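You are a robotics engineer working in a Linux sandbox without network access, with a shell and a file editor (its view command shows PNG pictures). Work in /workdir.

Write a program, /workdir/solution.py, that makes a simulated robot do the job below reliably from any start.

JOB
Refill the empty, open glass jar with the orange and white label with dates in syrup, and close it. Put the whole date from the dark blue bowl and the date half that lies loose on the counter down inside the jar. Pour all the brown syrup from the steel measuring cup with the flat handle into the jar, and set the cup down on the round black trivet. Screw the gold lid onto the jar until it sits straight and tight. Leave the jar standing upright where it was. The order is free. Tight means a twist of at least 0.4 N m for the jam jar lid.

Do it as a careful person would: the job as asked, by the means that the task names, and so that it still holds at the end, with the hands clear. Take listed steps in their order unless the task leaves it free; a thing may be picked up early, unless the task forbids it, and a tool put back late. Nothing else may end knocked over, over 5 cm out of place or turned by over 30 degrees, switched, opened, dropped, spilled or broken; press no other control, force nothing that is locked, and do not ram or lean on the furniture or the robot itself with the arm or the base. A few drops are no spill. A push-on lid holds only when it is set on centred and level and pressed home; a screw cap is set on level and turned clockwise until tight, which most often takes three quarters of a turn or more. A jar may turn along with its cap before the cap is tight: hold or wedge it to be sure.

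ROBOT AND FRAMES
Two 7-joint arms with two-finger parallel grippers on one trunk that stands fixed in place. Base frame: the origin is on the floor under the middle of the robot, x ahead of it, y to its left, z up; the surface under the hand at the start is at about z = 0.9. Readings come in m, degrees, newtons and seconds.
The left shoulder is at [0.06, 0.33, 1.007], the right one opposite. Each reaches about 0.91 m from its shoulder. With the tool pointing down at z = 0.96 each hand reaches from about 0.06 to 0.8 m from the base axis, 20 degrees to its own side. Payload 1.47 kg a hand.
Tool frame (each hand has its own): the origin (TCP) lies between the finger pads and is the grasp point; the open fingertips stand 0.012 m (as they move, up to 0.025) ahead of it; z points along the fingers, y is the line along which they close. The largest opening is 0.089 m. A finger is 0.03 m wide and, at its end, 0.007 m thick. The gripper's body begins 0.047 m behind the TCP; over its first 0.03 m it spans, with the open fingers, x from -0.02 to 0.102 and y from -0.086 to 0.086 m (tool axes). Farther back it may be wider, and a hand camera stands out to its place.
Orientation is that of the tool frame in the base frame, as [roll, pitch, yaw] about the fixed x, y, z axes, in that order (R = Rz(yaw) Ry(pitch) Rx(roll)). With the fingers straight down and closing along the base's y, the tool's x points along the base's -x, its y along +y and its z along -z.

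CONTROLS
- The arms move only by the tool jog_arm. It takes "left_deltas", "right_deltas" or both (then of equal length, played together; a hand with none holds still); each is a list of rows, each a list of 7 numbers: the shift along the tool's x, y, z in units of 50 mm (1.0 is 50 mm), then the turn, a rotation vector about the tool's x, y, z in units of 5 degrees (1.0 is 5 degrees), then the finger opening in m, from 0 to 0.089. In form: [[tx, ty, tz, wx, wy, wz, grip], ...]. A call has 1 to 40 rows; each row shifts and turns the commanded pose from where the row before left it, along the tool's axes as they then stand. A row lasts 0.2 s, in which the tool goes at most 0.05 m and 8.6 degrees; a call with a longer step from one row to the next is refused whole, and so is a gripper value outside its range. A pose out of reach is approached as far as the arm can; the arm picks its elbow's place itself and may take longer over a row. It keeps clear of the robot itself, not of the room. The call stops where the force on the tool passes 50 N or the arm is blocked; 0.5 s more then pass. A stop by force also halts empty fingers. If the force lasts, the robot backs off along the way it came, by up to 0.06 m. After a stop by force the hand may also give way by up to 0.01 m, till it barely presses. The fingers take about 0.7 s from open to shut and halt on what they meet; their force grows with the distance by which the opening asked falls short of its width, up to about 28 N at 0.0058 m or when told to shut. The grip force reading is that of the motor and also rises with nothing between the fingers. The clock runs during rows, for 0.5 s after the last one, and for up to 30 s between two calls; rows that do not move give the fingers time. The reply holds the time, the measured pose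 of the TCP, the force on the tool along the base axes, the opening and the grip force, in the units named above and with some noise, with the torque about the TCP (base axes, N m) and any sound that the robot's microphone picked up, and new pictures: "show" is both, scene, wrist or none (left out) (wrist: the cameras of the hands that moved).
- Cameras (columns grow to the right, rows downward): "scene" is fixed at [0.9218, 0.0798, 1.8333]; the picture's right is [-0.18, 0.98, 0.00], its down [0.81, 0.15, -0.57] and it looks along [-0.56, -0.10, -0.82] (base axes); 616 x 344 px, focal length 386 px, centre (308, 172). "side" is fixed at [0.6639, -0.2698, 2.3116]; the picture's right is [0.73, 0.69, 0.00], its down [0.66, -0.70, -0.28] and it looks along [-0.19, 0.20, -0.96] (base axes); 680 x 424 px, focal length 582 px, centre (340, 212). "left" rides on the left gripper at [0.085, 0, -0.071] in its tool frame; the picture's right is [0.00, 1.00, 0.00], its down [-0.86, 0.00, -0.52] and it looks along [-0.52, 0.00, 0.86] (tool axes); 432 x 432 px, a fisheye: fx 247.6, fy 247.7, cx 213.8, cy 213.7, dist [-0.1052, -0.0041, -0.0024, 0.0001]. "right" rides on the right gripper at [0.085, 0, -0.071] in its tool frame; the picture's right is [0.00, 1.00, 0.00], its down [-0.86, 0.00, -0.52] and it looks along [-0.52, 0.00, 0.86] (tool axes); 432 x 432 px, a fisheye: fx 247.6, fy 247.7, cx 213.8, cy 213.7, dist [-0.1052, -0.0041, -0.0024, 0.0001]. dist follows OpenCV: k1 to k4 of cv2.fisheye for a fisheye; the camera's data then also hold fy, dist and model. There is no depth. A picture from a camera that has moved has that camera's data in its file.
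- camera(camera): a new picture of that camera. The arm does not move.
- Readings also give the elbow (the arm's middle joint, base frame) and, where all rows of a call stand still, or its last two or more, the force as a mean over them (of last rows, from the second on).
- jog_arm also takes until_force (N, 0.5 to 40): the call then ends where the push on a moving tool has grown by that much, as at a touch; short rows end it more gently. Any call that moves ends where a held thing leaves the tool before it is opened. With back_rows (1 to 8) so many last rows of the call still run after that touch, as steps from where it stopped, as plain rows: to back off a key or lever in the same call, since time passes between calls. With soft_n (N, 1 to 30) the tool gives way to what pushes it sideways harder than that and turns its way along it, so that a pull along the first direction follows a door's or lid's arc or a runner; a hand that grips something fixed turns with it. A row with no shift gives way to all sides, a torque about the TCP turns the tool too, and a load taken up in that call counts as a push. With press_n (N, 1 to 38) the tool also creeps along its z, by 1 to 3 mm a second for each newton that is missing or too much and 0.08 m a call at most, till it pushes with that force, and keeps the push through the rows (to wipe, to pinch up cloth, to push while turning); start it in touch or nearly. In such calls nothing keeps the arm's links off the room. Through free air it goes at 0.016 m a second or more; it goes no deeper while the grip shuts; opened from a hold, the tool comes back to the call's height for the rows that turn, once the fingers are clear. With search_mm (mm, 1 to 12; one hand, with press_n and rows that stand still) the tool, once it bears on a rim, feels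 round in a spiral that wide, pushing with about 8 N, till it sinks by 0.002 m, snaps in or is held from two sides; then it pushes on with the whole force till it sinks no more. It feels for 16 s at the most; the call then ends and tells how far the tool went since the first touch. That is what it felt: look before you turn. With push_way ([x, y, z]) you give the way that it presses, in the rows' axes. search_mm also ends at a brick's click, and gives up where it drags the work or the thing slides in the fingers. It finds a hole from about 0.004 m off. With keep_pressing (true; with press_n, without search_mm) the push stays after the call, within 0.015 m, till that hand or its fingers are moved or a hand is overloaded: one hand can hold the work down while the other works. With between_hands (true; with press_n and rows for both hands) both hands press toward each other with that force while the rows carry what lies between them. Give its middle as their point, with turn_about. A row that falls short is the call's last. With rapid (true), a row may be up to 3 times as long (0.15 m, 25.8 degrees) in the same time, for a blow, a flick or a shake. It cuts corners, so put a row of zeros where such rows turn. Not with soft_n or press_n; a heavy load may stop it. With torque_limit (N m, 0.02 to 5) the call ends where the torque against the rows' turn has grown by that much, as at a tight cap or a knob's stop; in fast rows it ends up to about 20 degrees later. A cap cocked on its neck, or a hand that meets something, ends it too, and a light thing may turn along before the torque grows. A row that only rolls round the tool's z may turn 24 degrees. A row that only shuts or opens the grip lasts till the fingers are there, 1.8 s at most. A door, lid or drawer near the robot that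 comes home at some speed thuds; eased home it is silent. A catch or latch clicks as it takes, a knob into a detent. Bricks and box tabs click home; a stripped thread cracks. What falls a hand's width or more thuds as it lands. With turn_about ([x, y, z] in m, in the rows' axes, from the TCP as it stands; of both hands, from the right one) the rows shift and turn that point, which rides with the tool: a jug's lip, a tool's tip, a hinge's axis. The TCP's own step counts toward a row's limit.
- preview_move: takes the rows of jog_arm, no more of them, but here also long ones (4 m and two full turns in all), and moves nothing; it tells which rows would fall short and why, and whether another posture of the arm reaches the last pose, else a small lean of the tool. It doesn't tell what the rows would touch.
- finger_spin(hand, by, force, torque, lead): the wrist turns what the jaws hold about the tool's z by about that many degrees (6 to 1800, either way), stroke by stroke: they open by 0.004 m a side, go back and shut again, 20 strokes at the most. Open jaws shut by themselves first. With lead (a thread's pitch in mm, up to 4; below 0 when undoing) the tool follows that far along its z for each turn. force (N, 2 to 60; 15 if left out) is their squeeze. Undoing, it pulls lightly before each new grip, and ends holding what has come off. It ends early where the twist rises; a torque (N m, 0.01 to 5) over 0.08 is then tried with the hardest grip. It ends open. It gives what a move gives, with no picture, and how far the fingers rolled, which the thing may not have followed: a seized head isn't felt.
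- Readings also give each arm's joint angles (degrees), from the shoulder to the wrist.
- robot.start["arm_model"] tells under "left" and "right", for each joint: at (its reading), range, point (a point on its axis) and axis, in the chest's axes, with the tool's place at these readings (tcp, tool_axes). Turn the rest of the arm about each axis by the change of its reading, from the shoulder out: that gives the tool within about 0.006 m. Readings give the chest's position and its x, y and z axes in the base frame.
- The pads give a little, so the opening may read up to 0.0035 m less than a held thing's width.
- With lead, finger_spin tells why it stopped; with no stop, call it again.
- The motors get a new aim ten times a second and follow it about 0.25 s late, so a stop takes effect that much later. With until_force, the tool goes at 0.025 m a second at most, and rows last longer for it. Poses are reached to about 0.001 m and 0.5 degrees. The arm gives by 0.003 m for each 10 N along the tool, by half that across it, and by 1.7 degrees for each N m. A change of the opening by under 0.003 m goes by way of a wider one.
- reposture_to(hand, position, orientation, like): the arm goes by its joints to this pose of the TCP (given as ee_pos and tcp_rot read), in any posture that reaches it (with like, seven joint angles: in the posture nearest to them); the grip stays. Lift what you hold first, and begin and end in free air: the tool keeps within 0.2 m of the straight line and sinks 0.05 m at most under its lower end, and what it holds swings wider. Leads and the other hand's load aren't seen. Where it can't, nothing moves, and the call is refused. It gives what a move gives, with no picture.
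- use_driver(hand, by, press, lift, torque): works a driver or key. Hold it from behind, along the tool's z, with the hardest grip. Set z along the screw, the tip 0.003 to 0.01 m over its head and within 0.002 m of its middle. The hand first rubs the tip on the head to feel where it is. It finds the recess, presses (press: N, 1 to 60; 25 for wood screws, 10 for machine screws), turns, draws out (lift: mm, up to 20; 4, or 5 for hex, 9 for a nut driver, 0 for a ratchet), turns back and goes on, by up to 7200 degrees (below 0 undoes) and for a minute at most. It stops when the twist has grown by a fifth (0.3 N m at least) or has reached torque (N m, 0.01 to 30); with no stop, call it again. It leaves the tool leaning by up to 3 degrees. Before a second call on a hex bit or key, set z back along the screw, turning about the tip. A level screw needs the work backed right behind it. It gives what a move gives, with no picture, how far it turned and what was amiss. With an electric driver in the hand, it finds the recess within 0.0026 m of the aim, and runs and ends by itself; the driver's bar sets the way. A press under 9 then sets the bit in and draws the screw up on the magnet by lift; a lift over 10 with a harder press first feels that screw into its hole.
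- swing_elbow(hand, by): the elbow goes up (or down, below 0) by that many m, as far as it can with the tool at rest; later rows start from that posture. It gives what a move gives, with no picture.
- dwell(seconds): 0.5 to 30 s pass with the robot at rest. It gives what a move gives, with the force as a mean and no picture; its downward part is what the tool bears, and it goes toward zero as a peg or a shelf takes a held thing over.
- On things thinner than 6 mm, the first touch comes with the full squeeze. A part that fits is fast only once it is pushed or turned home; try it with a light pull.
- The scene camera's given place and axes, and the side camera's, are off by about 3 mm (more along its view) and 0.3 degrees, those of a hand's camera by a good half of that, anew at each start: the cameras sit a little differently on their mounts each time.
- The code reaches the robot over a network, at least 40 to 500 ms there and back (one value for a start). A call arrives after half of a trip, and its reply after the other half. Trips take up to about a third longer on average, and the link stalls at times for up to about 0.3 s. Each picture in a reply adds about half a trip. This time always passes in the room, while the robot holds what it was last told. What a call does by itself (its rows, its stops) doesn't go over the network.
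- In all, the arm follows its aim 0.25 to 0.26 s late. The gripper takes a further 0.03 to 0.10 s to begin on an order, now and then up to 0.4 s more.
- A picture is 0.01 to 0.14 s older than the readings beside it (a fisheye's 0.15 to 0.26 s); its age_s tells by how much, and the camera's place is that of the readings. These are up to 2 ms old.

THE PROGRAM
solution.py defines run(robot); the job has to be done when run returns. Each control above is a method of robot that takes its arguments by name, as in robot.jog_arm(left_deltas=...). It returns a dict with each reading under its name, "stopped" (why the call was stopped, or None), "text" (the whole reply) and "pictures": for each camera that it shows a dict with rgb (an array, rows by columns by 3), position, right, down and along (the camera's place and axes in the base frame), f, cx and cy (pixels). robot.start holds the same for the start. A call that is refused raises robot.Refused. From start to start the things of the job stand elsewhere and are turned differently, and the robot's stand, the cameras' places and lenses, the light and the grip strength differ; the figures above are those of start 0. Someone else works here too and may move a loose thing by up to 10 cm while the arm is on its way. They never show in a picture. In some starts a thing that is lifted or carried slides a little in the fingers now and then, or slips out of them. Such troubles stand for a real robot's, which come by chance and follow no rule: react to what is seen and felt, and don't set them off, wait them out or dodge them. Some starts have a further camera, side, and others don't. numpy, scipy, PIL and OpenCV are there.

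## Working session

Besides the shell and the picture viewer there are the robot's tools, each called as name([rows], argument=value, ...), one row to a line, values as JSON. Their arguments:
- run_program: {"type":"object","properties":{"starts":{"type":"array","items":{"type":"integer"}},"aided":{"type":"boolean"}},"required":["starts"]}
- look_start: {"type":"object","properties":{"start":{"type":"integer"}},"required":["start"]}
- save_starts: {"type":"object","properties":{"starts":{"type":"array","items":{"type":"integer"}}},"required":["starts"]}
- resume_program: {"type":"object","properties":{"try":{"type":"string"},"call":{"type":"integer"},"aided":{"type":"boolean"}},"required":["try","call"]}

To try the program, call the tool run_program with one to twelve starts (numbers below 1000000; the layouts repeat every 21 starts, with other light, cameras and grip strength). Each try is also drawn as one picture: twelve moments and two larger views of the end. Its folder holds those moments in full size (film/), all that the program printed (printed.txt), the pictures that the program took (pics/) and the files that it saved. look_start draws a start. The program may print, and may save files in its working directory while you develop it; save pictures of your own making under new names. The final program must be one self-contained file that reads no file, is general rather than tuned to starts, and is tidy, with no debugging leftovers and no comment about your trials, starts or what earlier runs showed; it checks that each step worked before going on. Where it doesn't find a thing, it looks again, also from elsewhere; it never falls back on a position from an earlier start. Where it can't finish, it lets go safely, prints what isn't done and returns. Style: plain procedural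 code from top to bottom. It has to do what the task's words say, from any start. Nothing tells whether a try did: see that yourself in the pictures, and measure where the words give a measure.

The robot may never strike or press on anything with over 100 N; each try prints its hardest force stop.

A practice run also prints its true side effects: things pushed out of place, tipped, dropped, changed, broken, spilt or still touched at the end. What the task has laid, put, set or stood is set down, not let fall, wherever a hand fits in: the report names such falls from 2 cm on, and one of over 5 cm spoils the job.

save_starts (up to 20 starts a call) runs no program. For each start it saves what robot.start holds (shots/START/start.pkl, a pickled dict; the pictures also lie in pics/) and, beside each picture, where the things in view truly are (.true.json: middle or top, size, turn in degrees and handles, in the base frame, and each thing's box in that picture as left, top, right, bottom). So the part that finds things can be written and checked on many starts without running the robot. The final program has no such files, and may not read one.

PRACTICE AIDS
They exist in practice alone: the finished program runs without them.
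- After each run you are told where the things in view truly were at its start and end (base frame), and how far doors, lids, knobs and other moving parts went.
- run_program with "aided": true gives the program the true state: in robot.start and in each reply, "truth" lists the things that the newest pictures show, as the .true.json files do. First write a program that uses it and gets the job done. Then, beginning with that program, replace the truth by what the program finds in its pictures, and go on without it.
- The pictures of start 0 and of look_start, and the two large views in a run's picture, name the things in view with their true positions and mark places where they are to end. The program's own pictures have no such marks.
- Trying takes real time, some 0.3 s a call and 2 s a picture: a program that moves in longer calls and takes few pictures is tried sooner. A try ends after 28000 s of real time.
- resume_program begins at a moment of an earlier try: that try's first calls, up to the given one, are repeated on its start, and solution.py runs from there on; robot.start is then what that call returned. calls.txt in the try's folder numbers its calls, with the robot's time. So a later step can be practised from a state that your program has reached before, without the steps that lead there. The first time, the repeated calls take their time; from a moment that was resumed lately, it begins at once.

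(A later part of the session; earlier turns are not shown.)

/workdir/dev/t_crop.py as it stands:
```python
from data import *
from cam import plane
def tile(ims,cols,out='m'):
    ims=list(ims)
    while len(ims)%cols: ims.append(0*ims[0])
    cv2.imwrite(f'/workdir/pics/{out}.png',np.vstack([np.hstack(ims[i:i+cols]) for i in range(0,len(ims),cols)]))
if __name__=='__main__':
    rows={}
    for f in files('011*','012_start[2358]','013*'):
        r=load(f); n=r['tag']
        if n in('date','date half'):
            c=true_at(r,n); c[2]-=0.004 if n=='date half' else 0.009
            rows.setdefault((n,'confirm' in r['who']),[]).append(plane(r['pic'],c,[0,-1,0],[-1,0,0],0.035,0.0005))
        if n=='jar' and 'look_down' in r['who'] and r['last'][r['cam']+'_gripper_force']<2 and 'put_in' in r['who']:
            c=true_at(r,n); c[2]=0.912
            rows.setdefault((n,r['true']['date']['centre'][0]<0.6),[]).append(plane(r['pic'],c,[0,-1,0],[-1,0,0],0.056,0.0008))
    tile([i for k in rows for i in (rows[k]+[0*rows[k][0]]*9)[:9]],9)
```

run_program(starts=[4264,4456,4584,4776,4840,4904,5032,5096,5160,5224,5288,5416], aided=true)

```text
start 4264: the program ran to its end; ended at 397 s after 210 calls; force stops 0; side effects: none; picture: runs/029_start4264/film.png
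truly, at the start (base frame, m): date middle [0.743, -0.108, 0.916], turned -90.0 degrees; orange marmalade jar middle [0.328, -0.02, 0.951], turned -32.0 degrees; date half middle [0.489, -0.144, 0.906], turned 143.0 degrees; measuring cup middle [0.418, -0.363, 0.926], turned -158.0 degrees; trivet middle [0.43, 0.148, 0.909], turned 3.0 degrees; jam jar lid middle [0.39, -0.15, 0.907], turned -90.0 degrees
truly, at the end (base frame, m): date middle [0.316, -0.038, 0.914], turned -36.0 degrees; orange marmalade jar middle [0.327, -0.02, 0.951], turned -33.0 degrees; date half middle [0.319, -0.005, 0.909], turned 22.0 degrees; measuring cup middle [0.405, 0.182, 0.944], turned 127.0 degrees; trivet middle [0.43, 0.148, 0.909], turned 3.0 degrees; spatula middle [0.4, 0.509, 0.904], turned -90.0 degrees; apple middle [0.625, 0.535, 0.933], turned 10.0 degrees; apple middle [0.65, 0.44, 0.933], turned -40.0 degrees
truly, parts that move: pressure key slides from 0 (shut) to 2 (open) mm: -0 at the start, -0 to -0 on the way, -0 at the end; steam key slides from 0 (shut) to 2 (open) mm: -0 at the start, -0 to -0 on the way, -0 at the end; stop key slides from 0 (shut) to 2 (open) mm: -0 at the start, -0 to -0 on the way, -0 at the end; simmer key slides from 0 (shut) to 2 (open) mm: -0 at the start, -0 to -0 on the way, -0 at the end; minutes dial turns from 0 (shut) to 270 (open) degrees: 0 at the start, 0 to 0 on the way, 0 at the end; warm key slides from 0 (shut) to 2 (open) mm: -0 at the start, -0 to -0 on the way, -0 at the end; start key slides from 0 (shut) to 2 (open) mm: -0 at the start, -0 to -0 on the way, -0 at the end; top left drawer unit drawer slides from 0 (shut) to 475 (open) mm: 0 at the start, 0 to 0 on the way, 0 at the end
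The lid was turned by 251 degrees and bore a twist of 0.61 N m.
The jar is filled and closed.

start 4456: the program ran to its end; ended at 410 s after 218 calls; force stops 0; side effects: none; picture: runs/029_start4456/film.png
truly, at the start (base frame, m): date middle [0.693, -0.058, 0.916], turned -90.0 degrees; orange marmalade jar middle [0.298, 0.024, 0.951], turned 56.0 degrees; date half middle [0.473, -0.127, 0.906], turned 89.0 degrees; measuring cup middle [0.316, -0.413, 0.926], turned -160.0 degrees; trivet middle [0.398, 0.285, 0.909], turned 29.0 degrees; jam jar lid middle [0.34, -0.1, 0.907], turned -90.0 degrees; pressure key middle [0.709, -0.336, 1.053], slid to -0.0 (shut 0.0, open 0.002)
truly, at the end (base frame, m): date middle [0.296, 0.037, 0.914], turned 158.0 degrees; orange marmalade jar middle [0.297, 0.024, 0.951], turned 55.0 degrees; date half middle [0.307, 0.012, 0.909], turned -141.0 degrees; measuring cup middle [0.356, 0.276, 0.944], turned -170.0 degrees; trivet middle [0.398, 0.285, 0.909], turned 29.0 degrees; spatula middle [0.35, 0.559, 0.904], turned -90.0 degrees; apple middle [0.575, 0.585, 0.933], turned 10.0 degrees; apple middle [0.6, 0.49, 0.933], turned -40.0 degrees
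truly, parts that move: pressure key slides from 0 (shut) to 2 (open) mm: -0 at the start, -0 to -0 on the way, -0 at the end; minutes dial turns from 0 (shut) to 270 (open) degrees: 0 at the start, 0 to 0 on the way, 0 at the end; steam key slides from 0 (shut) to 2 (open) mm: -0 at the start, -0 to -0 on the way, -0 at the end; stop key slides from 0 (shut) to 2 (open) mm: -0 at the start, -0 to -0 on the way, -0 at the end; simmer key slides from 0 (shut) to 2 (open) mm: -0 at the start, -0 to -0 on the way, -0 at the end; warm key slides from 0 (shut) to 2 (open) mm: -0 at the start, -0 to -0 on the way, -0 at the end; dial turns from 0 (shut) to 355 (open) degrees: 0 at the start, 0 to 0 on the way, 0 at the end
The lid was turned by 251 degrees and bore a twist of 0.64 N m.
The jar is filled and closed.

start 4584: the program ran to its end; ended at 439 s after 246 calls; force stops 0; side effects: date half broken; picture: runs/029_start4584/film.png
truly, at the start (base frame, m): date middle [0.693, -0.008, 0.916], turned -90.0 degrees; orange marmalade jar middle [0.457, 0.025, 0.951], turned -49.0 degrees; date half middle [0.295, 0.228, 0.906], turned -152.0 degrees; measuring cup middle [0.467, -0.238, 0.926], turned -16.0 degrees; trivet middle [0.472, 0.335, 0.909], turned 18.0 degrees; jam jar lid middle [0.34, -0.05, 0.907], turned -90.0 degrees
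truly, at the end (base frame, m): date middle [0.693, -0.008, 0.916], turned -90.0 degrees; orange marmalade jar middle [0.457, 0.025, 0.951], turned -49.0 degrees; date half middle [0.292, 0.227, 0.906], turned -151.0 degrees; measuring cup middle [0.467, -0.238, 0.926], turned -16.0 degrees; trivet middle [0.472, 0.335, 0.909], turned 18.0 degrees; spatula middle [0.35, 0.609, 0.904], turned -90.0 degrees; apple middle [0.6, 0.54, 0.933], turned -40.0 degrees; apple middle [0.575, 0.635, 0.933], turned 10.0 degrees; dial middle [0.6, -0.67, 0.948], turned to 0.0 degrees (shut 0.0, open 355.0)
truly, parts that move: dial turns from 0 (shut) to 355 (open) degrees: 0 at the start, 0 to 0 on the way, 0 at the end; pressure key slides from 0 (shut) to 2 (open) mm: -0 at the start, -0 to -0 on the way, -0 at the end; steam key slides from 0 (shut) to 2 (open) mm: -0 at the start, -0 to -0 on the way, -0 at the end; stop key slides from 0 (shut) to 2 (open) mm: -0 at the start, -0 to -0 on the way, -0 at the end; simmer key slides from 0 (shut) to 2 (open) mm: -0 at the start, -0 to -0 on the way, -0 at the end; warm key slides from 0 (shut) to 2 (open) mm: -0 at the start, -0 to -0 on the way, -0 at the end; minutes dial turns from 0 (shut) to 270 (open) degrees: 0 at the start, 0 to 0 on the way, 0 at the end; start key slides from 0 (shut) to 2 (open) mm: -0 at the start, -0 to -0 on the way, -0 at the end
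At 122 s: the jar is not where it was.
At 236 s: the jar is not where it was.
At 300 s: the date half is not where it was.
At 346 s: the date half is not where it was.
At 414 s: the jar is not where it was.
Not done: putting the date half in the jar, putting the whole date in the jar, pouring the syrup, setting the cup on the trivet, screwing the lid on.

start 4776: the program ran to its end; ended at 483 s after 261 calls; force stops 0; side effects: none; picture: runs/029_start4776/film.png
truly, at the start (base frame, m): date middle [0.743, -0.058, 0.916], turned -90.0 degrees; orange marmalade jar middle [0.405, -0.198, 0.951], turned -162.0 degrees; date half middle [0.5, 0.102, 0.906], turned 121.0 degrees; measuring cup middle [0.519, -0.339, 0.926], turned 9.0 degrees; trivet middle [0.513, 0.263, 0.909], turned 19.0 degrees; jam jar lid middle [0.39, -0.1, 0.907], turned -90.0 degrees
truly, at the end (base frame, m): date middle [0.421, -0.199, 0.914], turned -101.0 degrees; orange marmalade jar middle [0.404, -0.196, 0.951], turned -162.0 degrees; date half middle [0.395, -0.188, 0.91], turned 152.0 degrees; measuring cup middle [0.483, 0.281, 0.944], turned 151.0 degrees; trivet middle [0.513, 0.263, 0.909], turned 19.0 degrees; spatula middle [0.4, 0.559, 0.904], turned -90.0 degrees; jam jar lid middle [0.404, -0.196, 1.0], turned 85.0 degrees; apple middle [0.625, 0.585, 0.933], turned 10.0 degrees; apple middle [0.65, 0.49, 0.933], turned -40.0 degrees
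truly, parts that move: pressure key slides from 0 (shut) to 2 (open) mm: -0 at the start, -0 to -0 on the way, -0 at the end; minutes dial turns from 0 (shut) to 270 (open) degrees: 0 at the start, 0 to 0 on the way, 0 at the end; steam key slides from 0 (shut) to 2 (open) mm: -0 at the start, -0 to -0 on the way, -0 at the end; stop key slides from 0 (shut) to 2 (open) mm: -0 at the start, -0 to -0 on the way, -0 at the end; simmer key slides from 0 (shut) to 2 (open) mm: -0 at the start, -0 to -0 on the way, -0 at the end; warm key slides from 0 (shut) to 2 (open) mm: -0 at the start, -0 to -0 on the way, -0 at the end; start key slides from 0 (shut) to 2 (open) mm: -0 at the start, -0 to -0 on the way, -0 at the end; top left drawer unit drawer slides from 0 (shut) to 475 (open) mm: 0 at the start, 0 to 0 on the way, 0 at the end
At 269 s: the lid did not meet the jar.
The lid was turned by 251 degrees and bore a twist of 0.63 N m.
The jar is filled and closed.

start 4840: the program ran to its end; ended at 387 s after 214 calls; force stops 0; side effects: none; picture: runs/029_start4840/film.png
truly, at the start (base frame, m): date middle [0.693, -0.008, 0.916], turned -90.0 degrees; orange marmalade jar middle [0.469, -0.033, 0.951], turned -125.0 degrees; date half middle [0.49, 0.078, 0.906], turned -149.0 degrees; measuring cup middle [0.399, -0.356, 0.926], turned 24.0 degrees; trivet middle [0.339, 0.211, 0.909], turned 110.0 degrees; jam jar lid middle [0.34, -0.05, 0.907], turned -90.0 degrees; pressure key middle [0.709, -0.287, 1.053], slid to -0.0 (shut 0.0, open 0.002); steam key middle [0.709, -0.287, 1.032], slid to -0.0 (shut 0.0, open 0.002)
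truly, at the end (base frame, m): date middle [0.455, -0.023, 0.918], turned 37.0 degrees; orange marmalade jar middle [0.469, -0.034, 0.951], turned -125.0 degrees; date half middle [0.463, -0.048, 0.91], turned 117.0 degrees; measuring cup middle [0.322, 0.247, 0.944], turned 124.0 degrees; trivet middle [0.339, 0.211, 0.909], turned 110.0 degrees; spatula middle [0.35, 0.609, 0.904], turned -90.0 degrees; apple middle [0.6, 0.54, 0.933], turned -40.0 degrees; apple middle [0.575, 0.635, 0.933], turned 10.0 degrees; dial middle [0.6, -0.67, 0.948], turned to 0.0 degrees (shut 0.0, open 355.0)
truly, parts that move: pressure key slides from 0 (shut) to 2 (open) mm: -0 at the start, -0 to -0 on the way, -0 at the end; steam key slides from 0 (shut) to 2 (open) mm: -0 at the start, -0 to -0 on the way, -0 at the end; dial turns from 0 (shut) to 355 (open) degrees: 0 at the start, 0 to 0 on the way, 0 at the end; minutes dial turns from 0 (shut) to 270 (open) degrees: 0 at the start, 0 to 0 on the way, 0 at the end; stop key slides from 0 (shut) to 2 (open) mm: -0 at the start, -0 to -0 on the way, -0 at the end; simmer key slides from 0 (shut) to 2 (open) mm: -0 at the start, -0 to -0 on the way, -0 at the end; warm key slides from 0 (shut) to 2 (open) mm: -0 at the start, -0 to -0 on the way, -0 at the end; start key slides from 0 (shut) to 2 (open) mm: -0 at the start, -0 to -0 on the way, -0 at the end
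The lid was turned by 250 degrees and bore a twist of 0.63 N m.
The jar is filled and closed.

start 4904: the program ran to its end; ended at 427 s after 224 calls; force stops 0; side effects: none; picture: runs/029_start4904/film.png
truly, at the start (base frame, m): date middle [0.693, -0.008, 0.916], turned -90.0 degrees; orange marmalade jar middle [0.375, 0.1, 0.951], turned 42.0 degrees; date half middle [0.504, 0.027, 0.906], turned 156.0 degrees; measuring cup middle [0.387, -0.356, 0.926], turned -117.0 degrees; trivet middle [0.44, 0.316, 0.909], turned -59.0 degrees; jam jar lid middle [0.34, -0.05, 0.907], turned -90.0 degrees
truly, at the end (base frame, m): date middle [0.369, 0.113, 0.923], turned -66.0 degrees; orange marmalade jar middle [0.376, 0.098, 0.951], turned 42.0 degrees; date half middle [0.387, 0.087, 0.91], turned 37.0 degrees; measuring cup middle [0.397, 0.328, 0.944], turned 162.0 degrees; trivet middle [0.44, 0.316, 0.909], turned -59.0 degrees; spatula middle [0.35, 0.609, 0.904], turned -90.0 degrees; apple middle [0.6, 0.54, 0.933], turned -40.0 degrees; apple middle [0.575, 0.635, 0.933], turned 10.0 degrees; dial middle [0.6, -0.67, 0.948], turned to 0.0 degrees (shut 0.0, open 355.0)
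truly, parts that move: dial turns from 0 (shut) to 355 (open) degrees: 0 at the start, 0 to 0 on the way, 0 at the end; minutes dial turns from 0 (shut) to 270 (open) degrees: 0 at the start, 0 to 0 on the way, 0 at the end; pressure key slides from 0 (shut) to 2 (open) mm: -0 at the start, -0 to -0 on the way, -0 at the end; steam key slides from 0 (shut) to 2 (open) mm: -0 at the start, -0 to -0 on the way, -0 at the end; stop key slides from 0 (shut) to 2 (open) mm: -0 at the start, -0 to -0 on the way, -0 at the end; simmer key slides from 0 (shut) to 2 (open) mm: -0 at the start, -0 to -0 on the way, -0 at the end; warm key slides from 0 (shut) to 2 (open) mm: -0 at the start, -0 to -0 on the way, -0 at the end; start key slides from 0 (shut) to 2 (open) mm: -0 at the start, -0 to -0 on the way, -0 at the end
The lid was turned by 251 degrees and bore a twist of 0.61 N m.
The jar is filled and closed.

start 5032: the program ran to its end; ended at 405 s after 218 calls; force stops 0; side effects: none; picture: runs/029_start5032/film.png
truly, at the start (base frame, m): date middle [0.693, -0.058, 0.916], turned -90.0 degrees; orange marmalade jar middle [0.466, -0.157, 0.951], turned 54.0 degrees; date half middle [0.459, 0.284, 0.906], turned -134.0 degrees; measuring cup middle [0.427, -0.308, 0.926], turned -39.0 degrees; trivet middle [0.369, 0.133, 0.909], turned -81.0 degrees; jam jar lid middle [0.34, -0.1, 0.907], turned -90.0 degrees; pressure key middle [0.709, -0.336, 1.053], slid to -0.0 (shut 0.0, open 0.002)
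truly, at the end (base frame, m): date middle [0.448, -0.155, 0.915], turned -90.0 degrees; orange marmalade jar middle [0.465, -0.156, 0.951], turned 54.0 degrees; date half middle [0.471, -0.154, 0.91], turned 111.0 degrees; measuring cup middle [0.41, 0.128, 0.944], turned -8.0 degrees; trivet middle [0.369, 0.133, 0.909], turned -81.0 degrees; spatula middle [0.35, 0.559, 0.904], turned -90.0 degrees; apple middle [0.575, 0.585, 0.933], turned 10.0 degrees; apple middle [0.6, 0.49, 0.933], turned -40.0 degrees; jam jar lid middle [0.465, -0.156, 1.0], turned 52.0 degrees
truly, parts that move: pressure key slides from 0 (shut) to 2 (open) mm: -0 at the start, -0 to -0 on the way, -0 at the end; steam key slides from 0 (shut) to 2 (open) mm: -0 at the start, -0 to -0 on the way, -0 at the end; stop key slides from 0 (shut) to 2 (open) mm: -0 at the start, -0 to -0 on the way, -0 at the end; simmer key slides from 0 (shut) to 2 (open) mm: -0 at the start, -0 to -0 on the way, -0 at the end; minutes dial turns from 0 (shut) to 270 (open) degrees: 0 at the start, 0 to 0 on the way, 0 at the end; warm key slides from 0 (shut) to 2 (open) mm: -0 at the start, -0 to -0 on the way, -0 at the end; start key slides from 0 (shut) to 2 (open) mm: -0 at the start, -0 to -0 on the way, -0 at the end
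The lid was turned by 251 degrees and bore a twist of 0.61 N m.
The jar is filled and closed.

start 5096: the program ran to its end; ended at 459 s after 219 calls; force stops 0; side effects: none; picture: runs/029_start5096/film.png
truly, at the start (base frame, m): date middle [0.743, -0.108, 0.916], turned -90.0 degrees; orange marmalade jar middle [0.526, 0.0, 0.951], turned -64.0 degrees; date half middle [0.336, -0.061, 0.906], turned 107.0 degrees; measuring cup middle [0.378, -0.334, 0.926], turned -148.0 degrees; trivet middle [0.516, 0.212, 0.909], turned 172.0 degrees; jam jar lid middle [0.39, -0.15, 0.907], turned -90.0 degrees
truly, at the end (base frame, m): date middle [0.538, 0.001, 0.912], turned -47.0 degrees; orange marmalade jar middle [0.526, -0.002, 0.951], turned -65.0 degrees; date half middle [0.516, -0.011, 0.909], turned 127.0 degrees; measuring cup middle [0.481, 0.237, 0.944], turned 147.0 degrees; trivet middle [0.516, 0.212, 0.909], turned 172.0 degrees; spatula middle [0.4, 0.509, 0.904], turned -90.0 degrees; apple middle [0.625, 0.535, 0.933], turned 10.0 degrees; apple middle [0.65, 0.44, 0.933], turned -40.0 degrees
truly, parts that move: minutes dial turns from 0 (shut) to 270 (open) degrees: 0 at the start, 0 to 0 on the way, 0 at the end; pressure key slides from 0 (shut) to 2 (open) mm: -0 at the start, -0 to -0 on the way, -0 at the end; steam key slides from 0 (shut) to 2 (open) mm: -0 at the start, -0 to -0 on the way, -0 at the end; stop key slides from 0 (shut) to 2 (open) mm: -0 at the start, -0 to -0 on the way, -0 at the end; simmer key slides from 0 (shut) to 2 (open) mm: -0 at the start, -0 to -0 on the way, -0 at the end; top left drawer unit drawer slides from 0 (shut) to 475 (open) mm: 0 at the start, 0 to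 0 on the way, 0 at the end; pantry cupboard door turns from 0 (shut) to 108 (open) degrees: 0 at the start, 0 to 0 on the way, 0 at the end
The lid was turned by 251 degrees and bore a twist of 0.63 N m.
The jar is filled and closed.

start 5160: the program ran to its end; ended at 488 s after 217 calls; force stops 0; side effects: none; picture: runs/029_start5160/film.png
truly, at the start (base frame, m): date middle [0.693, -0.108, 0.916], turned -90.0 degrees; orange marmalade jar middle [0.335, 0.011, 0.951], turned -97.0 degrees; date half middle [0.479, 0.025, 0.906], turned -69.0 degrees; measuring cup middle [0.485, -0.462, 0.926], turned -34.0 degrees; trivet middle [0.417, 0.214, 0.909], turned -54.0 degrees; jam jar lid middle [0.34, -0.15, 0.907], turned -90.0 degrees
truly, at the end (base frame, m): date middle [0.324, 0.008, 0.914], turned 168.0 degrees; orange marmalade jar middle [0.333, 0.01, 0.951], turned -98.0 degrees; date half middle [0.327, 0.031, 0.916], turned -161.0 degrees; measuring cup middle [0.458, 0.223, 0.944], turned 8.0 degrees; trivet middle [0.417, 0.214, 0.909], turned -54.0 degrees; spatula middle [0.35, 0.509, 0.904], turned -90.0 degrees; apple middle [0.575, 0.535, 0.933], turned 10.0 degrees; apple middle [0.6, 0.44, 0.933], turned -40.0 degrees; pressure key middle [0.709, -0.386, 1.053], slid to -0.0 (shut 0.0, open 0.002); steam key middle [0.709, -0.386, 1.032], slid to -0.0 (shut 0.0, open 0.002)
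truly, parts that move: pressure key slides from 0 (shut) to 2 (open) mm: -0 at the start, -0 to -0 on the way, -0 at the end; minutes dial turns from 0 (shut) to 270 (open) degrees: 0 at the start, 0 to 0 on the way, 0 at the end; steam key slides from 0 (shut) to 2 (open) mm: -0 at the start, -0 to -0 on the way, -0 at the end; stop key slides from 0 (shut) to 2 (open) mm: -0 at the start, -0 to -0 on the way, -0 at the end; simmer key slides from 0 (shut) to 2 (open) mm: -0 at the start, -0 to -0 on the way, -0 at the end; warm key slides from 0 (shut) to 2 (open) mm: -0 at the start, -0 to -0 on the way, -0 at the end; dial turns from 0 (shut) to 355 (open) degrees: 0 at the start, 0 to 0 on the way, 0 at the end; start key slides from 0 (shut) to 2 (open) mm: -0 at the start, -0 to -0 on the way, -0 at the end
The lid was turned by 251 degrees and bore a twist of 0.66 N m.
The jar is filled and closed.

start 5224: the program ran to its end; ended at 421 s after 216 calls; force stops 0; side effects: none; picture: runs/029_start5224/film.png
truly, at the start (base frame, m): date middle [0.643, -0.058, 0.916], turned -90.0 degrees; orange marmalade jar middle [0.397, -0.037, 0.951], turned 67.0 degrees; date half middle [0.3, -0.03, 0.906], turned -75.0 degrees; measuring cup middle [0.388, -0.275, 0.926], turned 99.0 degrees; trivet middle [0.314, 0.279, 0.909], turned -152.0 degrees; jam jar lid middle [0.29, -0.1, 0.907], turned -90.0 degrees
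truly, at the end (base frame, m): date middle [0.409, -0.051, 0.924], turned 157.0 degrees; orange marmalade jar middle [0.398, -0.037, 0.951], turned 66.0 degrees; date half middle [0.387, -0.037, 0.913], turned -98.0 degrees; measuring cup middle [0.278, 0.255, 0.944], turned -151.0 degrees; trivet middle [0.314, 0.279, 0.909], turned -152.0 degrees; spatula middle [0.3, 0.559, 0.904], turned -90.0 degrees; apple middle [0.525, 0.585, 0.933], turned 10.0 degrees; apple middle [0.55, 0.49, 0.933], turned -40.0 degrees; pressure key middle [0.659, -0.337, 1.053], slid to -0.0 (shut 0.0, open 0.002); steam key middle [0.659, -0.337, 1.032], slid to -0.0 (shut 0.0, open 0.002); dial middle [0.55, -0.72, 0.948], turned to 0.0 degrees (shut 0.0, open 355.0); simmer key middle [0.701, -0.399, 1.053], slid to -0.0 (shut 0.0, open 0.002); oats dish middle [0.595, 0.4, 0.923], turned -90.0 degrees; apple middle [0.63, 0.56, 0.933], turned -90.0 degrees; stop key middle [0.659, -0.337, 1.004], slid to -0.0 (shut 0.0, open 0.002); warm key middle [0.701, -0.399, 1.032], slid to -0.0 (shut 0.0, open 0.002)
truly, parts that move: pressure key slides from 0 (shut) to 2 (open) mm: -0 at the start, -0 to -0 on the way, -0 at the end; dial turns from 0 (shut) to 355 (open) degrees: 0 at the start, 0 to 0 on the way, 0 at the end; minutes dial turns from 0 (shut) to 270 (open) degrees: 0 at the start, 0 to 0 on the way, 0 at the end; steam key slides from 0 (shut) to 2 (open) mm: -0 at the start, -0 to -0 on the way, -0 at the end; stop key slides from 0 (shut) to 2 (open) mm: -0 at the start, -0 to -0 on the way, -0 at the end; simmer key slides from 0 (shut) to 2 (open) mm: -0 at the start, -0 to -0 on the way, -0 at the end; warm key slides from 0 (shut) to 2 (open) mm: -0 at the start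, -0 to -0 on the way, -0 at the end
The lid was turned by 251 degrees and bore a twist of 0.61 N m.
The jar is filled and closed.

start 5288: the program ran to its end; ended at 438 s after 216 calls; force stops 0; side effects: none; picture: runs/029_start5288/film.png
truly, at the start (base frame, m): date middle [0.693, -0.058, 0.916], turned -90.0 degrees; orange marmalade jar middle [0.472, -0.101, 0.951], turned -9.0 degrees; date half middle [0.509, 0.203, 0.906], turned 22.0 degrees; measuring cup middle [0.481, -0.319, 0.926], turned -22.0 degrees; trivet middle [0.378, 0.185, 0.909], turned -86.0 degrees; jam jar lid middle [0.34, -0.1, 0.907], turned -90.0 degrees; pressure key middle [0.709, -0.337, 1.053], slid to -0.0 (shut 0.0, open 0.002)
truly, at the end (base frame, m): date middle [0.458, -0.099, 0.914], turned 87.0 degrees; orange marmalade jar middle [0.471, -0.103, 0.951], turned -10.0 degrees; date half middle [0.482, -0.091, 0.91], turned -72.0 degrees; measuring cup middle [0.419, 0.18, 0.944], turned -6.0 degrees; trivet middle [0.378, 0.185, 0.909], turned -86.0 degrees; spatula middle [0.35, 0.559, 0.904], turned -90.0 degrees; apple middle [0.575, 0.585, 0.933], turned 10.0 degrees; apple middle [0.6, 0.49, 0.933], turned -40.0 degrees
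truly, parts that move: pressure key slides from 0 (shut) to 2 (open) mm: -0 at the start, -0 to -0 on the way, -0 at the end; steam key slides from 0 (shut) to 2 (open) mm: -0 at the start, -0 to -0 on the way, -0 at the end; stop key slides from 0 (shut) to 2 (open) mm: -0 at the start, -0 to -0 on the way, -0 at the end; simmer key slides from 0 (shut) to 2 (open) mm: -0 at the start, -0 to -0 on the way, -0 at the end; minutes dial turns from 0 (shut) to 270 (open) degrees: 0 at the start, 0 to 0 on the way, 0 at the end; warm key slides from 0 (shut) to 2 (open) mm: -0 at the start, -0 to -0 on the way, -0 at the end; start key slides from 0 (shut) to 2 (open) mm: -0 at the start, -0 to -0 on the way, -0 at the end
The lid was turned by 250 degrees and bore a twist of 0.73 N m.
The jar is filled and closed.

start 5416: the program ran to its end; ended at 476 s after 258 calls; force stops 0; side effects: none; picture: runs/029_start5416/film.png
truly, at the start (base frame, m): date middle [0.743, -0.058, 0.916], turned -90.0 degrees; orange marmalade jar middle [0.43, -0.003, 0.951], turned -113.0 degrees; date half middle [0.546, 0.153, 0.906], turned 49.0 degrees; measuring cup middle [0.425, -0.311, 0.926], turned 105.0 degrees; trivet middle [0.369, 0.168, 0.909], turned 163.0 degrees; jam jar lid middle [0.39, -0.1, 0.907], turned -90.0 degrees
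truly, at the end (base frame, m): date middle [0.423, -0.015, 0.914], turned 8.0 degrees; orange marmalade jar middle [0.43, -0.003, 0.951], turned -114.0 degrees; date half middle [0.418, 0.011, 0.91], turned -126.0 degrees; measuring cup middle [0.345, 0.197, 0.944], turned 130.0 degrees; trivet middle [0.369, 0.168, 0.909], turned 163.0 degrees; spatula middle [0.4, 0.559, 0.904], turned -90.0 degrees; apple middle [0.625, 0.585, 0.933], turned 10.0 degrees; apple middle [0.65, 0.49, 0.933], turned -40.0 degrees
truly, parts that move: minutes dial turns from 0 (shut) to 270 (open) degrees: 0 at the start, 0 to 0 on the way, 0 at the end; pressure key slides from 0 (shut) to 2 (open) mm: -0 at the start, -0 to -0 on the way, -0 at the end; steam key slides from 0 (shut) to 2 (open) mm: -0 at the start, -0 to -0 on the way, -0 at the end; stop key slides from 0 (shut) to 2 (open) mm: -0 at the start, -0 to -0 on the way, -0 at the end; simmer key slides from 0 (shut) to 2 (open) mm: -0 at the start, -0 to -0 on the way, -0 at the end; warm key slides from 0 (shut) to 2 (open) mm: -0 at the start, -0 to -0 on the way, -0 at the end; dial turns from 0 (shut) to 355 (open) degrees: 0 at the start, 0 to 0 on the way, 0 at the end; pantry cupboard door turns from 0 (shut) to 108 (open) degrees: 0 at the start, 0 to 0 on the way, 0 at the end
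At 178 s: the cup was stopped or lost on its way.
The lid was turned by 251 degrees and bore a twist of 0.64 N m.
The jar is filled and closed.
```

```bash
cd /workdir; cat dev/lg.sh; grep -n -E "^   >|#" runs/029_start4584/log.txt | cut -c1-150 | head -120
```

```text
#!/bin/bash
# lg.sh run from to [width]
awk -v a=$2 -v b=$3 '{ if ($1+0>0) n=$1+0; if (n>=a && n<=b) print }' /workdir/runs/$1/log.txt | sed -E 's/<put_in_jar|<pour_syrup|<close_jar|take_picture<//g; s/the force on the tool changed by as much as was asked.*/touch/' | cut -c1-${4:-170}
1:      # date [0.693, -0.008, 0.916] -90.0 0
2:      # jar [0.457, 0.025, 0.951] -49.0 0
3:      # date half [0.295, 0.228, 0.906] -152.0 0
4:      # cup [0.467, -0.238, 0.926] -16.0 0
5:      # trivet [0.472, 0.335, 0.909] 18.0 0
6:      # lid [0.34, -0.05, 0.907] -90.0 0
24:      # bowl [0.693, -0.008, 0.919] -90.0 0
28:   > any trivet [0.472 0.334 0.918] 0 0.68 [ 0. -1.  0.]
29:   > any bowl [ 0.694 -0.01   0.938] 0 0.71 [ 1. -2.  0.]
30:   > any cup [ 0.426 -0.23   0.952] 346 0.5 [ 0.8 -4.   0. ]
31:   > any lid [ 0.342 -0.052  0.914] 0 0.73 [ 2. -2.  0.]
32:   > any jar None
33:   > any date [ 0.694 -0.008  0.925] -90 0.99 [1. 0. 0.]
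34:   > any date half [0.298 0.226 0.911] 39 0.43 [ 3. -2.  0.]
55:   > any jar [0.456 0.026 1.003] 0 0.19 [-1.  1.  0.]
59:   > near lid [ 0.3387 -0.0521  0.914 ] 0 0.85 [-1.3 -2.1  0. ]
63:   > near lid [ 0.3412 -0.0489  0.914 ] 0 0.84 [1.2 1.1 0. ]
68:   > near lid [ 0.3388 -0.0514  0.914 ] 0 0.84 [-1.2 -1.4  0. ]
72:   > near lid [ 0.3406 -0.0487  0.914 ] 0 0.85 [0.6 1.3 0. ]
77:   > near date half [0.294 0.228 0.911] 15 0.21 [-1.  0.  0.]
82:   > near date half [0.296 0.228 0.911] 30 0.3 [1. 0. 0.]
93:      # date half [0.444, -0.059, 1.056] -85.0 0
94:   > near jar None
107:      # date half [0.293, 0.228, 0.906] -152.0 0
124:   > any trivet [0.472 0.332 0.918] 0 0.69 [ 0. -3.  0.]
125:   > any bowl [ 0.692 -0.01   0.938] 0 0.7 [-1. -2.  0.]
126:   > any cup [ 0.426 -0.228  0.952] 344 0.48 [ 0.8 -2.   0. ]
127:   > any lid [ 0.34  -0.052  0.914] 0 0.73 [ 0. -2.  0.]
128:   > any jar None
129:   > any date [ 0.696 -0.01   0.925] 90 0.95 [ 3. -2.  0.]
130:   > any date half [0.294 0.226 0.911] 41 0.41 [ 1. -2.  0.]
151:   > any jar [0.456 0.026 1.003] 0 0.2 [-1.  1.  0.]
155:   > near date half [0.292 0.227 0.911] 30 0.2 [-1. -1.  0.]
160:   > near date half [0.294 0.228 0.911] 30 0.26 [1. 0. 0.]
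172:      # date half [0.445, -0.056, 1.055] -100.0 0
173:   > near jar None
186:      # date half [0.293, 0.227, 0.906] -152.0 0
203:   > any trivet [0.472 0.332 0.918] 0 0.69 [ 0. -3.  0.]
204:   > any bowl [ 0.692 -0.008  0.938] 0 0.7 [-1.  0.  0.]
205:   > any cup [ 0.426 -0.228  0.952] 346 0.49 [ 0.8 -2.   0. ]
206:   > any lid [ 0.34  -0.052  0.914] 0 0.73 [ 0. -2.  0.]
207:   > any jar [0.456 0.024 1.003] 0 0.18 [-1. -1.  0.]
208:   > any date [ 0.692 -0.008  0.925] 79 0.95 [-1.  0.  0.]
209:   > any date half [0.294 0.224 0.911] 20 0.44 [ 1. -3.  0.]
213:   > near date half None
238:   > any trivet [0.472 0.332 0.918] 0 0.69 [ 0. -3.  0.]
239:   > any bowl [ 0.692 -0.01   0.938] 0 0.7 [-1. -2.  0.]
240:   > any cup [ 0.426 -0.23   0.952] 346 0.51 [ 0.8 -4.   0. ]
241:   > any lid [ 0.34  -0.05   0.914] 0 0.74 [0. 0. 0.]
242:   > any jar [0.456 0.026 1.003] 0 0.18 [-1.  1.  0.]
243:   > any date [ 0.694 -0.008  0.925] 86 0.97 [1. 0. 0.]
244:   > any date half [0.294 0.226 0.911] 41 0.4 [ 1. -1.  0.]
248:   > near date half None
273:   > any trivet [0.472 0.332 0.918] 0 0.69 [ 0. -3.  0.]
274:   > any bowl [ 0.692 -0.01   0.938] 0 0.7 [-1. -2.  0.]
275:   > any cup [ 0.426 -0.23   0.952] 346 0.51 [ 0.8 -4.   0. ]
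276:   > any lid [ 0.34  -0.05   0.914] 0 0.73 [0. 0. 0.]
277:   > any jar [0.454 0.024 1.003] 0 0.18 [-3. -1.  0.]
278:   > any date [ 0.692 -0.006  0.925] 78 1.0 [-1.  2.  0.]
279:   > any date half [0.294 0.224 0.911] 29 0.38 [ 1. -3.  0.]
283:   > near date half [0.291 0.226 0.911] 30 0.2 [-2. -1.  0.]
288:   > near date half [0.294 0.227 0.911] 30 0.23 [1. 0. 0.]
300:      # date half [0.442, -0.058, 1.055] -100.0 0
301:   > near jar None
```

```bash
cd /workdir; cat dev/t_show.py; dev/lg.sh 029_start4584 55 90 200; ls runs/029_start4584 | grep -v pkl | head -40
```

```text
from t_crop import *
# t_show.py cols scale run:n,n,n ...
ims=[]
for a in sys.argv[3:]:
    run,ns=a.split(':')
    for f in (files(run) if ns=='all' else [f'/workdir/runs/{run}/c{int(n):03d}.pkl' for n in ns.split(',')]):
        r=load(f); im=cv2.resize(r['pic']['rgb'][...,::-1],None,fx=float(sys.argv[2]),fy=float(sys.argv[2]),interpolation=cv2.INTER_AREA if float(sys.argv[2])<1 else cv2.INTER_CUBIC)
        cv2.putText(im,r['id']+' '+r['cam'][0],(4,14),0,0.45,(255,0,255),1); ims.append(im)
tile(ims,int(sys.argv[1]))
55 swing<travel<camera_over r t96.2 p[0.2317 0.1724 1.0750] r[-179.9 0.2 39.1] F[-1 1 1] T[-0.01 -0.01 0.01] g0.0891 0.1 q[68 11 4 86 -0 83 32]  
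56 camera_over<look_down<go_to_small_thing r t97.3 p[0.2317 0.1724 1.0750] r[-179.9 0.2 39.1] F[-0 -0 -0] T[0.02 0.06 0.02] g0.0891 0.0 q[68 11 4 86 -0 83 32]  
57 camera right look_down<go_to_small_thing 
   > near date half [0.294 0.228 0.911] 15 0.21 [-1.  0.  0.]
58 swing<travel<go_to_small_thing r t99.2 p[0.2943 0.2285 1.0753] r[-180.0 0.2 15.1] F[-0 -0 -0] T[-0.01 -0.01 0.01] g0.0891 0.1 q[67 29 0 59 0 92 52]  
59 move<move_exactly r t101.1 p[0.2936 0.2268 0.9579] r[179.9 0.3 15.2] F[0 -0 -1] T[0.02 -0.01 -0.01] g0.0374 0.2 q[66 27 1 82 -0 71 52]  
60 move<move_exactly r t102.4 p[0.2945 0.2277 0.9593] r[179.9 0.3 15.2] F[1 -0 -0] T[-0.01 0.04 -0.02] g0.0374 0.1 q[66 27 1 82 -0 72 52]  
61 camera right confirm_unmoved<reach_around<go_to_small_thing 
   > near date half [0.296 0.228 0.911] 30 0.3 [1. 0. 0.]
62 feel_down<reach_around r t105.8 p[0.2949 0.2292 0.9284] r[179.9 0.3 15.2] F[0 0 1] T[-0.05 -0.02 -0.03] g0.0374 0.1 q[66 29 1 85 -0 67 52]  
63 feel_down<reach_around r t108.0 p[0.2950 0.2285 0.9244] r[179.9 0.3 15.2] F[0 -0 1] T[-0.01 -0.02 -0.03] g0.0374 0.1 q[66 29 1 85 -0 66 52] stopped in row 7 (right hand): touch
64 set_grip<pinch_gently r t109.4 p[0.2949 0.2286 0.9248] r[-180.0 0.2 15.2] F[-0 0 0] T[0.07 -0.02 0.00] g0.0305 0.4 q[66 28 1 85 -0 66 52]  
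65 set_grip<pinch_gently r t111.5 p[0.2952 0.2283 0.9251] r[180.0 0.0 15.1] F[-1 -1 3] T[-0.02 -0.05 -0.02] g0.0259 0.6 q[66 28 1 86 -0 66 52]  
66 set_grip<pinch_gently r t113.7 p[0.2949 0.2280 0.9252] r[180.0 0.0 15.1] F[-0 2 1] T[-0.02 -0.04 -0.01] g0.0219 0.3 q[66 28 1 86 -1 66 52] stopped in row 3 (right hand): the held thing left the too
67 set_grip<pinch_gently r t115.5 p[0.2947 0.2278 0.9252] r[180.0 0.0 15.1] F[-1 0 0] T[-0.02 0.03 -0.01] g0.021 6.5 q[66 28 1 86 -0 66 52]  
68 rise r t117.8 p[0.2951 0.2281 1.0734] r[180.0 0.0 15.1] F[0 0 1] T[-0.03 -0.04 -0.01] g0.021 6.7 q[66 29 2 60 -1 91 53]  
69 swing<travel<camera_over r t120.7 p[0.4441 -0.0584 1.0752] r[179.9 -0.1 82.1] F[1 0 -0] T[0.04 0.04 0.01] g0.021 7.0 q[38 -2 -2 101 -0 80 -47]  
70 camera_over<look_down<release_in_mouth r t121.8 p[0.4443 -0.0581 1.0750] r[179.9 0.0 82.0] F[-0 -1 1] T[-0.02 0.00 0.00] g0.021 6.8 q[38 -2 -2 101 -0 81 -47]  
71 camera right look_down<release_in_mouth 
      # date half [0.444, -0.059, 1.056] -85.0 0
   > near jar None
72 set_grip<let_go<free_hands l t123.4 p[0.3298 0.4998 1.2371] r[-180.0 10.0 89.9] F[-0 0 -0] T[0.01 -0.03 0.02] g0.0885 0.0 q[-38 -16 -1 87 8 115 54]  
73 set_grip<let_go<free_hands l t124.7 p[0.3298 0.4998 1.2371] r[-180.0 10.0 89.9] F[-0 0 -0] T[0.01 0.02 -0.01] g0.0885 0.0 q[-38 -16 -1 87 8 115 54]  
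74 swing<travel<put_back r t127.7 p[0.2950 0.2284 1.0746] r[179.9 0.5 15.2] F[-0 0 -0] T[0.01 0.00 -0.01] g0.021 6.5 q[66 30 2 59 -1 92 52]  
75 put_back<let_go r t136.3 p[0.2946 0.2281 0.9546] r[179.9 0.5 15.3] F[-1 -0 0] T[0.02 0.02 0.03] g0.021 6.5 q[65 28 2 82 -1 71 52]  
76 put_back<let_go r t139.5 p[0.2939 0.2282 0.9253] r[179.9 0.5 15.3] F[-0 -1 1] T[0.03 -0.04 0.00] g0.021 6.4 q[65 29 2 85 -1 67 53] stopped in row 12 (right hand): touch
77 set_grip<let_go<free_hands r t141.0 p[0.2939 0.2282 0.9253] r[179.9 0.5 15.3] F[0 -0 0] T[-0.04 -0.01 0.02] g0.0371 0.0 q[65 29 2 85 -1 67 53]  
78 rise<let_go r t143.3 p[0.2947 0.2285 1.0748] r[179.9 0.5 15.3] F[1 0 0] T[0.00 -0.02 -0.01] g0.0371 0.0 q[65 30 3 59 -1 92 53]  
79 set_grip<let_go<free_hands r t145.1 p[0.2948 0.2283 1.0756] r[179.9 0.5 15.3] F[-0 1 0] T[-0.01 -0.02 -0.02] g0.0891 0.0 q[65 30 3 58 -1 92 53]  
80 swing<travel<park r t148.2 p[0.3295 -0.5003 1.2372] r[179.8 10.2 -90.0] F[0 0 0] T[0.04 -0.02 0.00] g0.0891 0.1 q[-38 -16 -1 87 8 115 54]  
81 swing<travel<overview l t150.0 p[0.4402 0.2900 1.2106] r[180.0 -24.2 0.0] F[0 -1 -0] T[0.00 0.01 -0.02] g0.0885 0.1 q[8 -33 0 115 -3 74 8]  
82 overview<survey l t150.9 p[0.4403 0.2903 1.2103] r[179.9 -24.2 0.1] F[-1 -0 0] T[0.00 0.02 -0.02] g0.0885 0.0 q[8 -33 0 115 -3 74 8]  
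83 camera left overview<survey 
      # date half [0.293, 0.228, 0.906] -152.0 0
84 swing<travel<overview l t153.8 p[0.2600 0.0198 1.2097] r[-180.0 -9.9 0.0] F[0 -0 1] T[-0.03 0.02 0.00] g0.0885 0.1 q[60 -19 2 98 -8 97 61]  
85 overview<survey l t154.7 p[0.2600 0.0199 1.2097] r[-180.0 -9.9 0.0] F[-0 0 0] T[0.01 -0.03 0.00] g0.0885 0.1 q[60 -19 2 98 -8 97 61]  
86 camera left overview<survey 
87 swing<travel<overview l t156.7 p[0.2703 0.2405 1.2099] r[179.9 -9.9 0.0] F[0 -0 0] T[0.01 -0.02 -0.01] g0.0885 0.0 q[27 -47 1 116 -4 102 26]  
88 overview<survey l t158.3 p[0.2703 0.2406 1.2100] r[-180.0 -9.9 0.0] F[0 -0 -0] T[-0.01 -0.01 -0.02] g0.0885 0.0 q[27 -47 1 116 -4 102 26]  
89 camera left overview<survey 
90 swing<travel<park l t160.7 p[0.3298 0.4998 1.2375] r[-179.9 9.9 90.0] F[-1 -0 0] T[-0.01 -0.06 0.00] g0.0885 0.0 q[-38 -16 -1 87 8 115 54]  
c043.lid
c046.lid
c050.lid
c053.lid
c057.date_half
c061.date_half
c071.jar
c122.date_half
c126.date_half
c137.jar
c168.date_half
c195.date_half
c222.date_half
c226.date_half
c237.jar
calls.txt
film
film.png
log.txt
pics
printed.txt
solution.py
```

```bash
cd /workdir/dev; python3 t_show.py 3 1.0 029_start4584:57,61,71,83,86,168; ls ../pics/m.png pics/m.png 2>/dev/null
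```

```text
../pics/m.png
```

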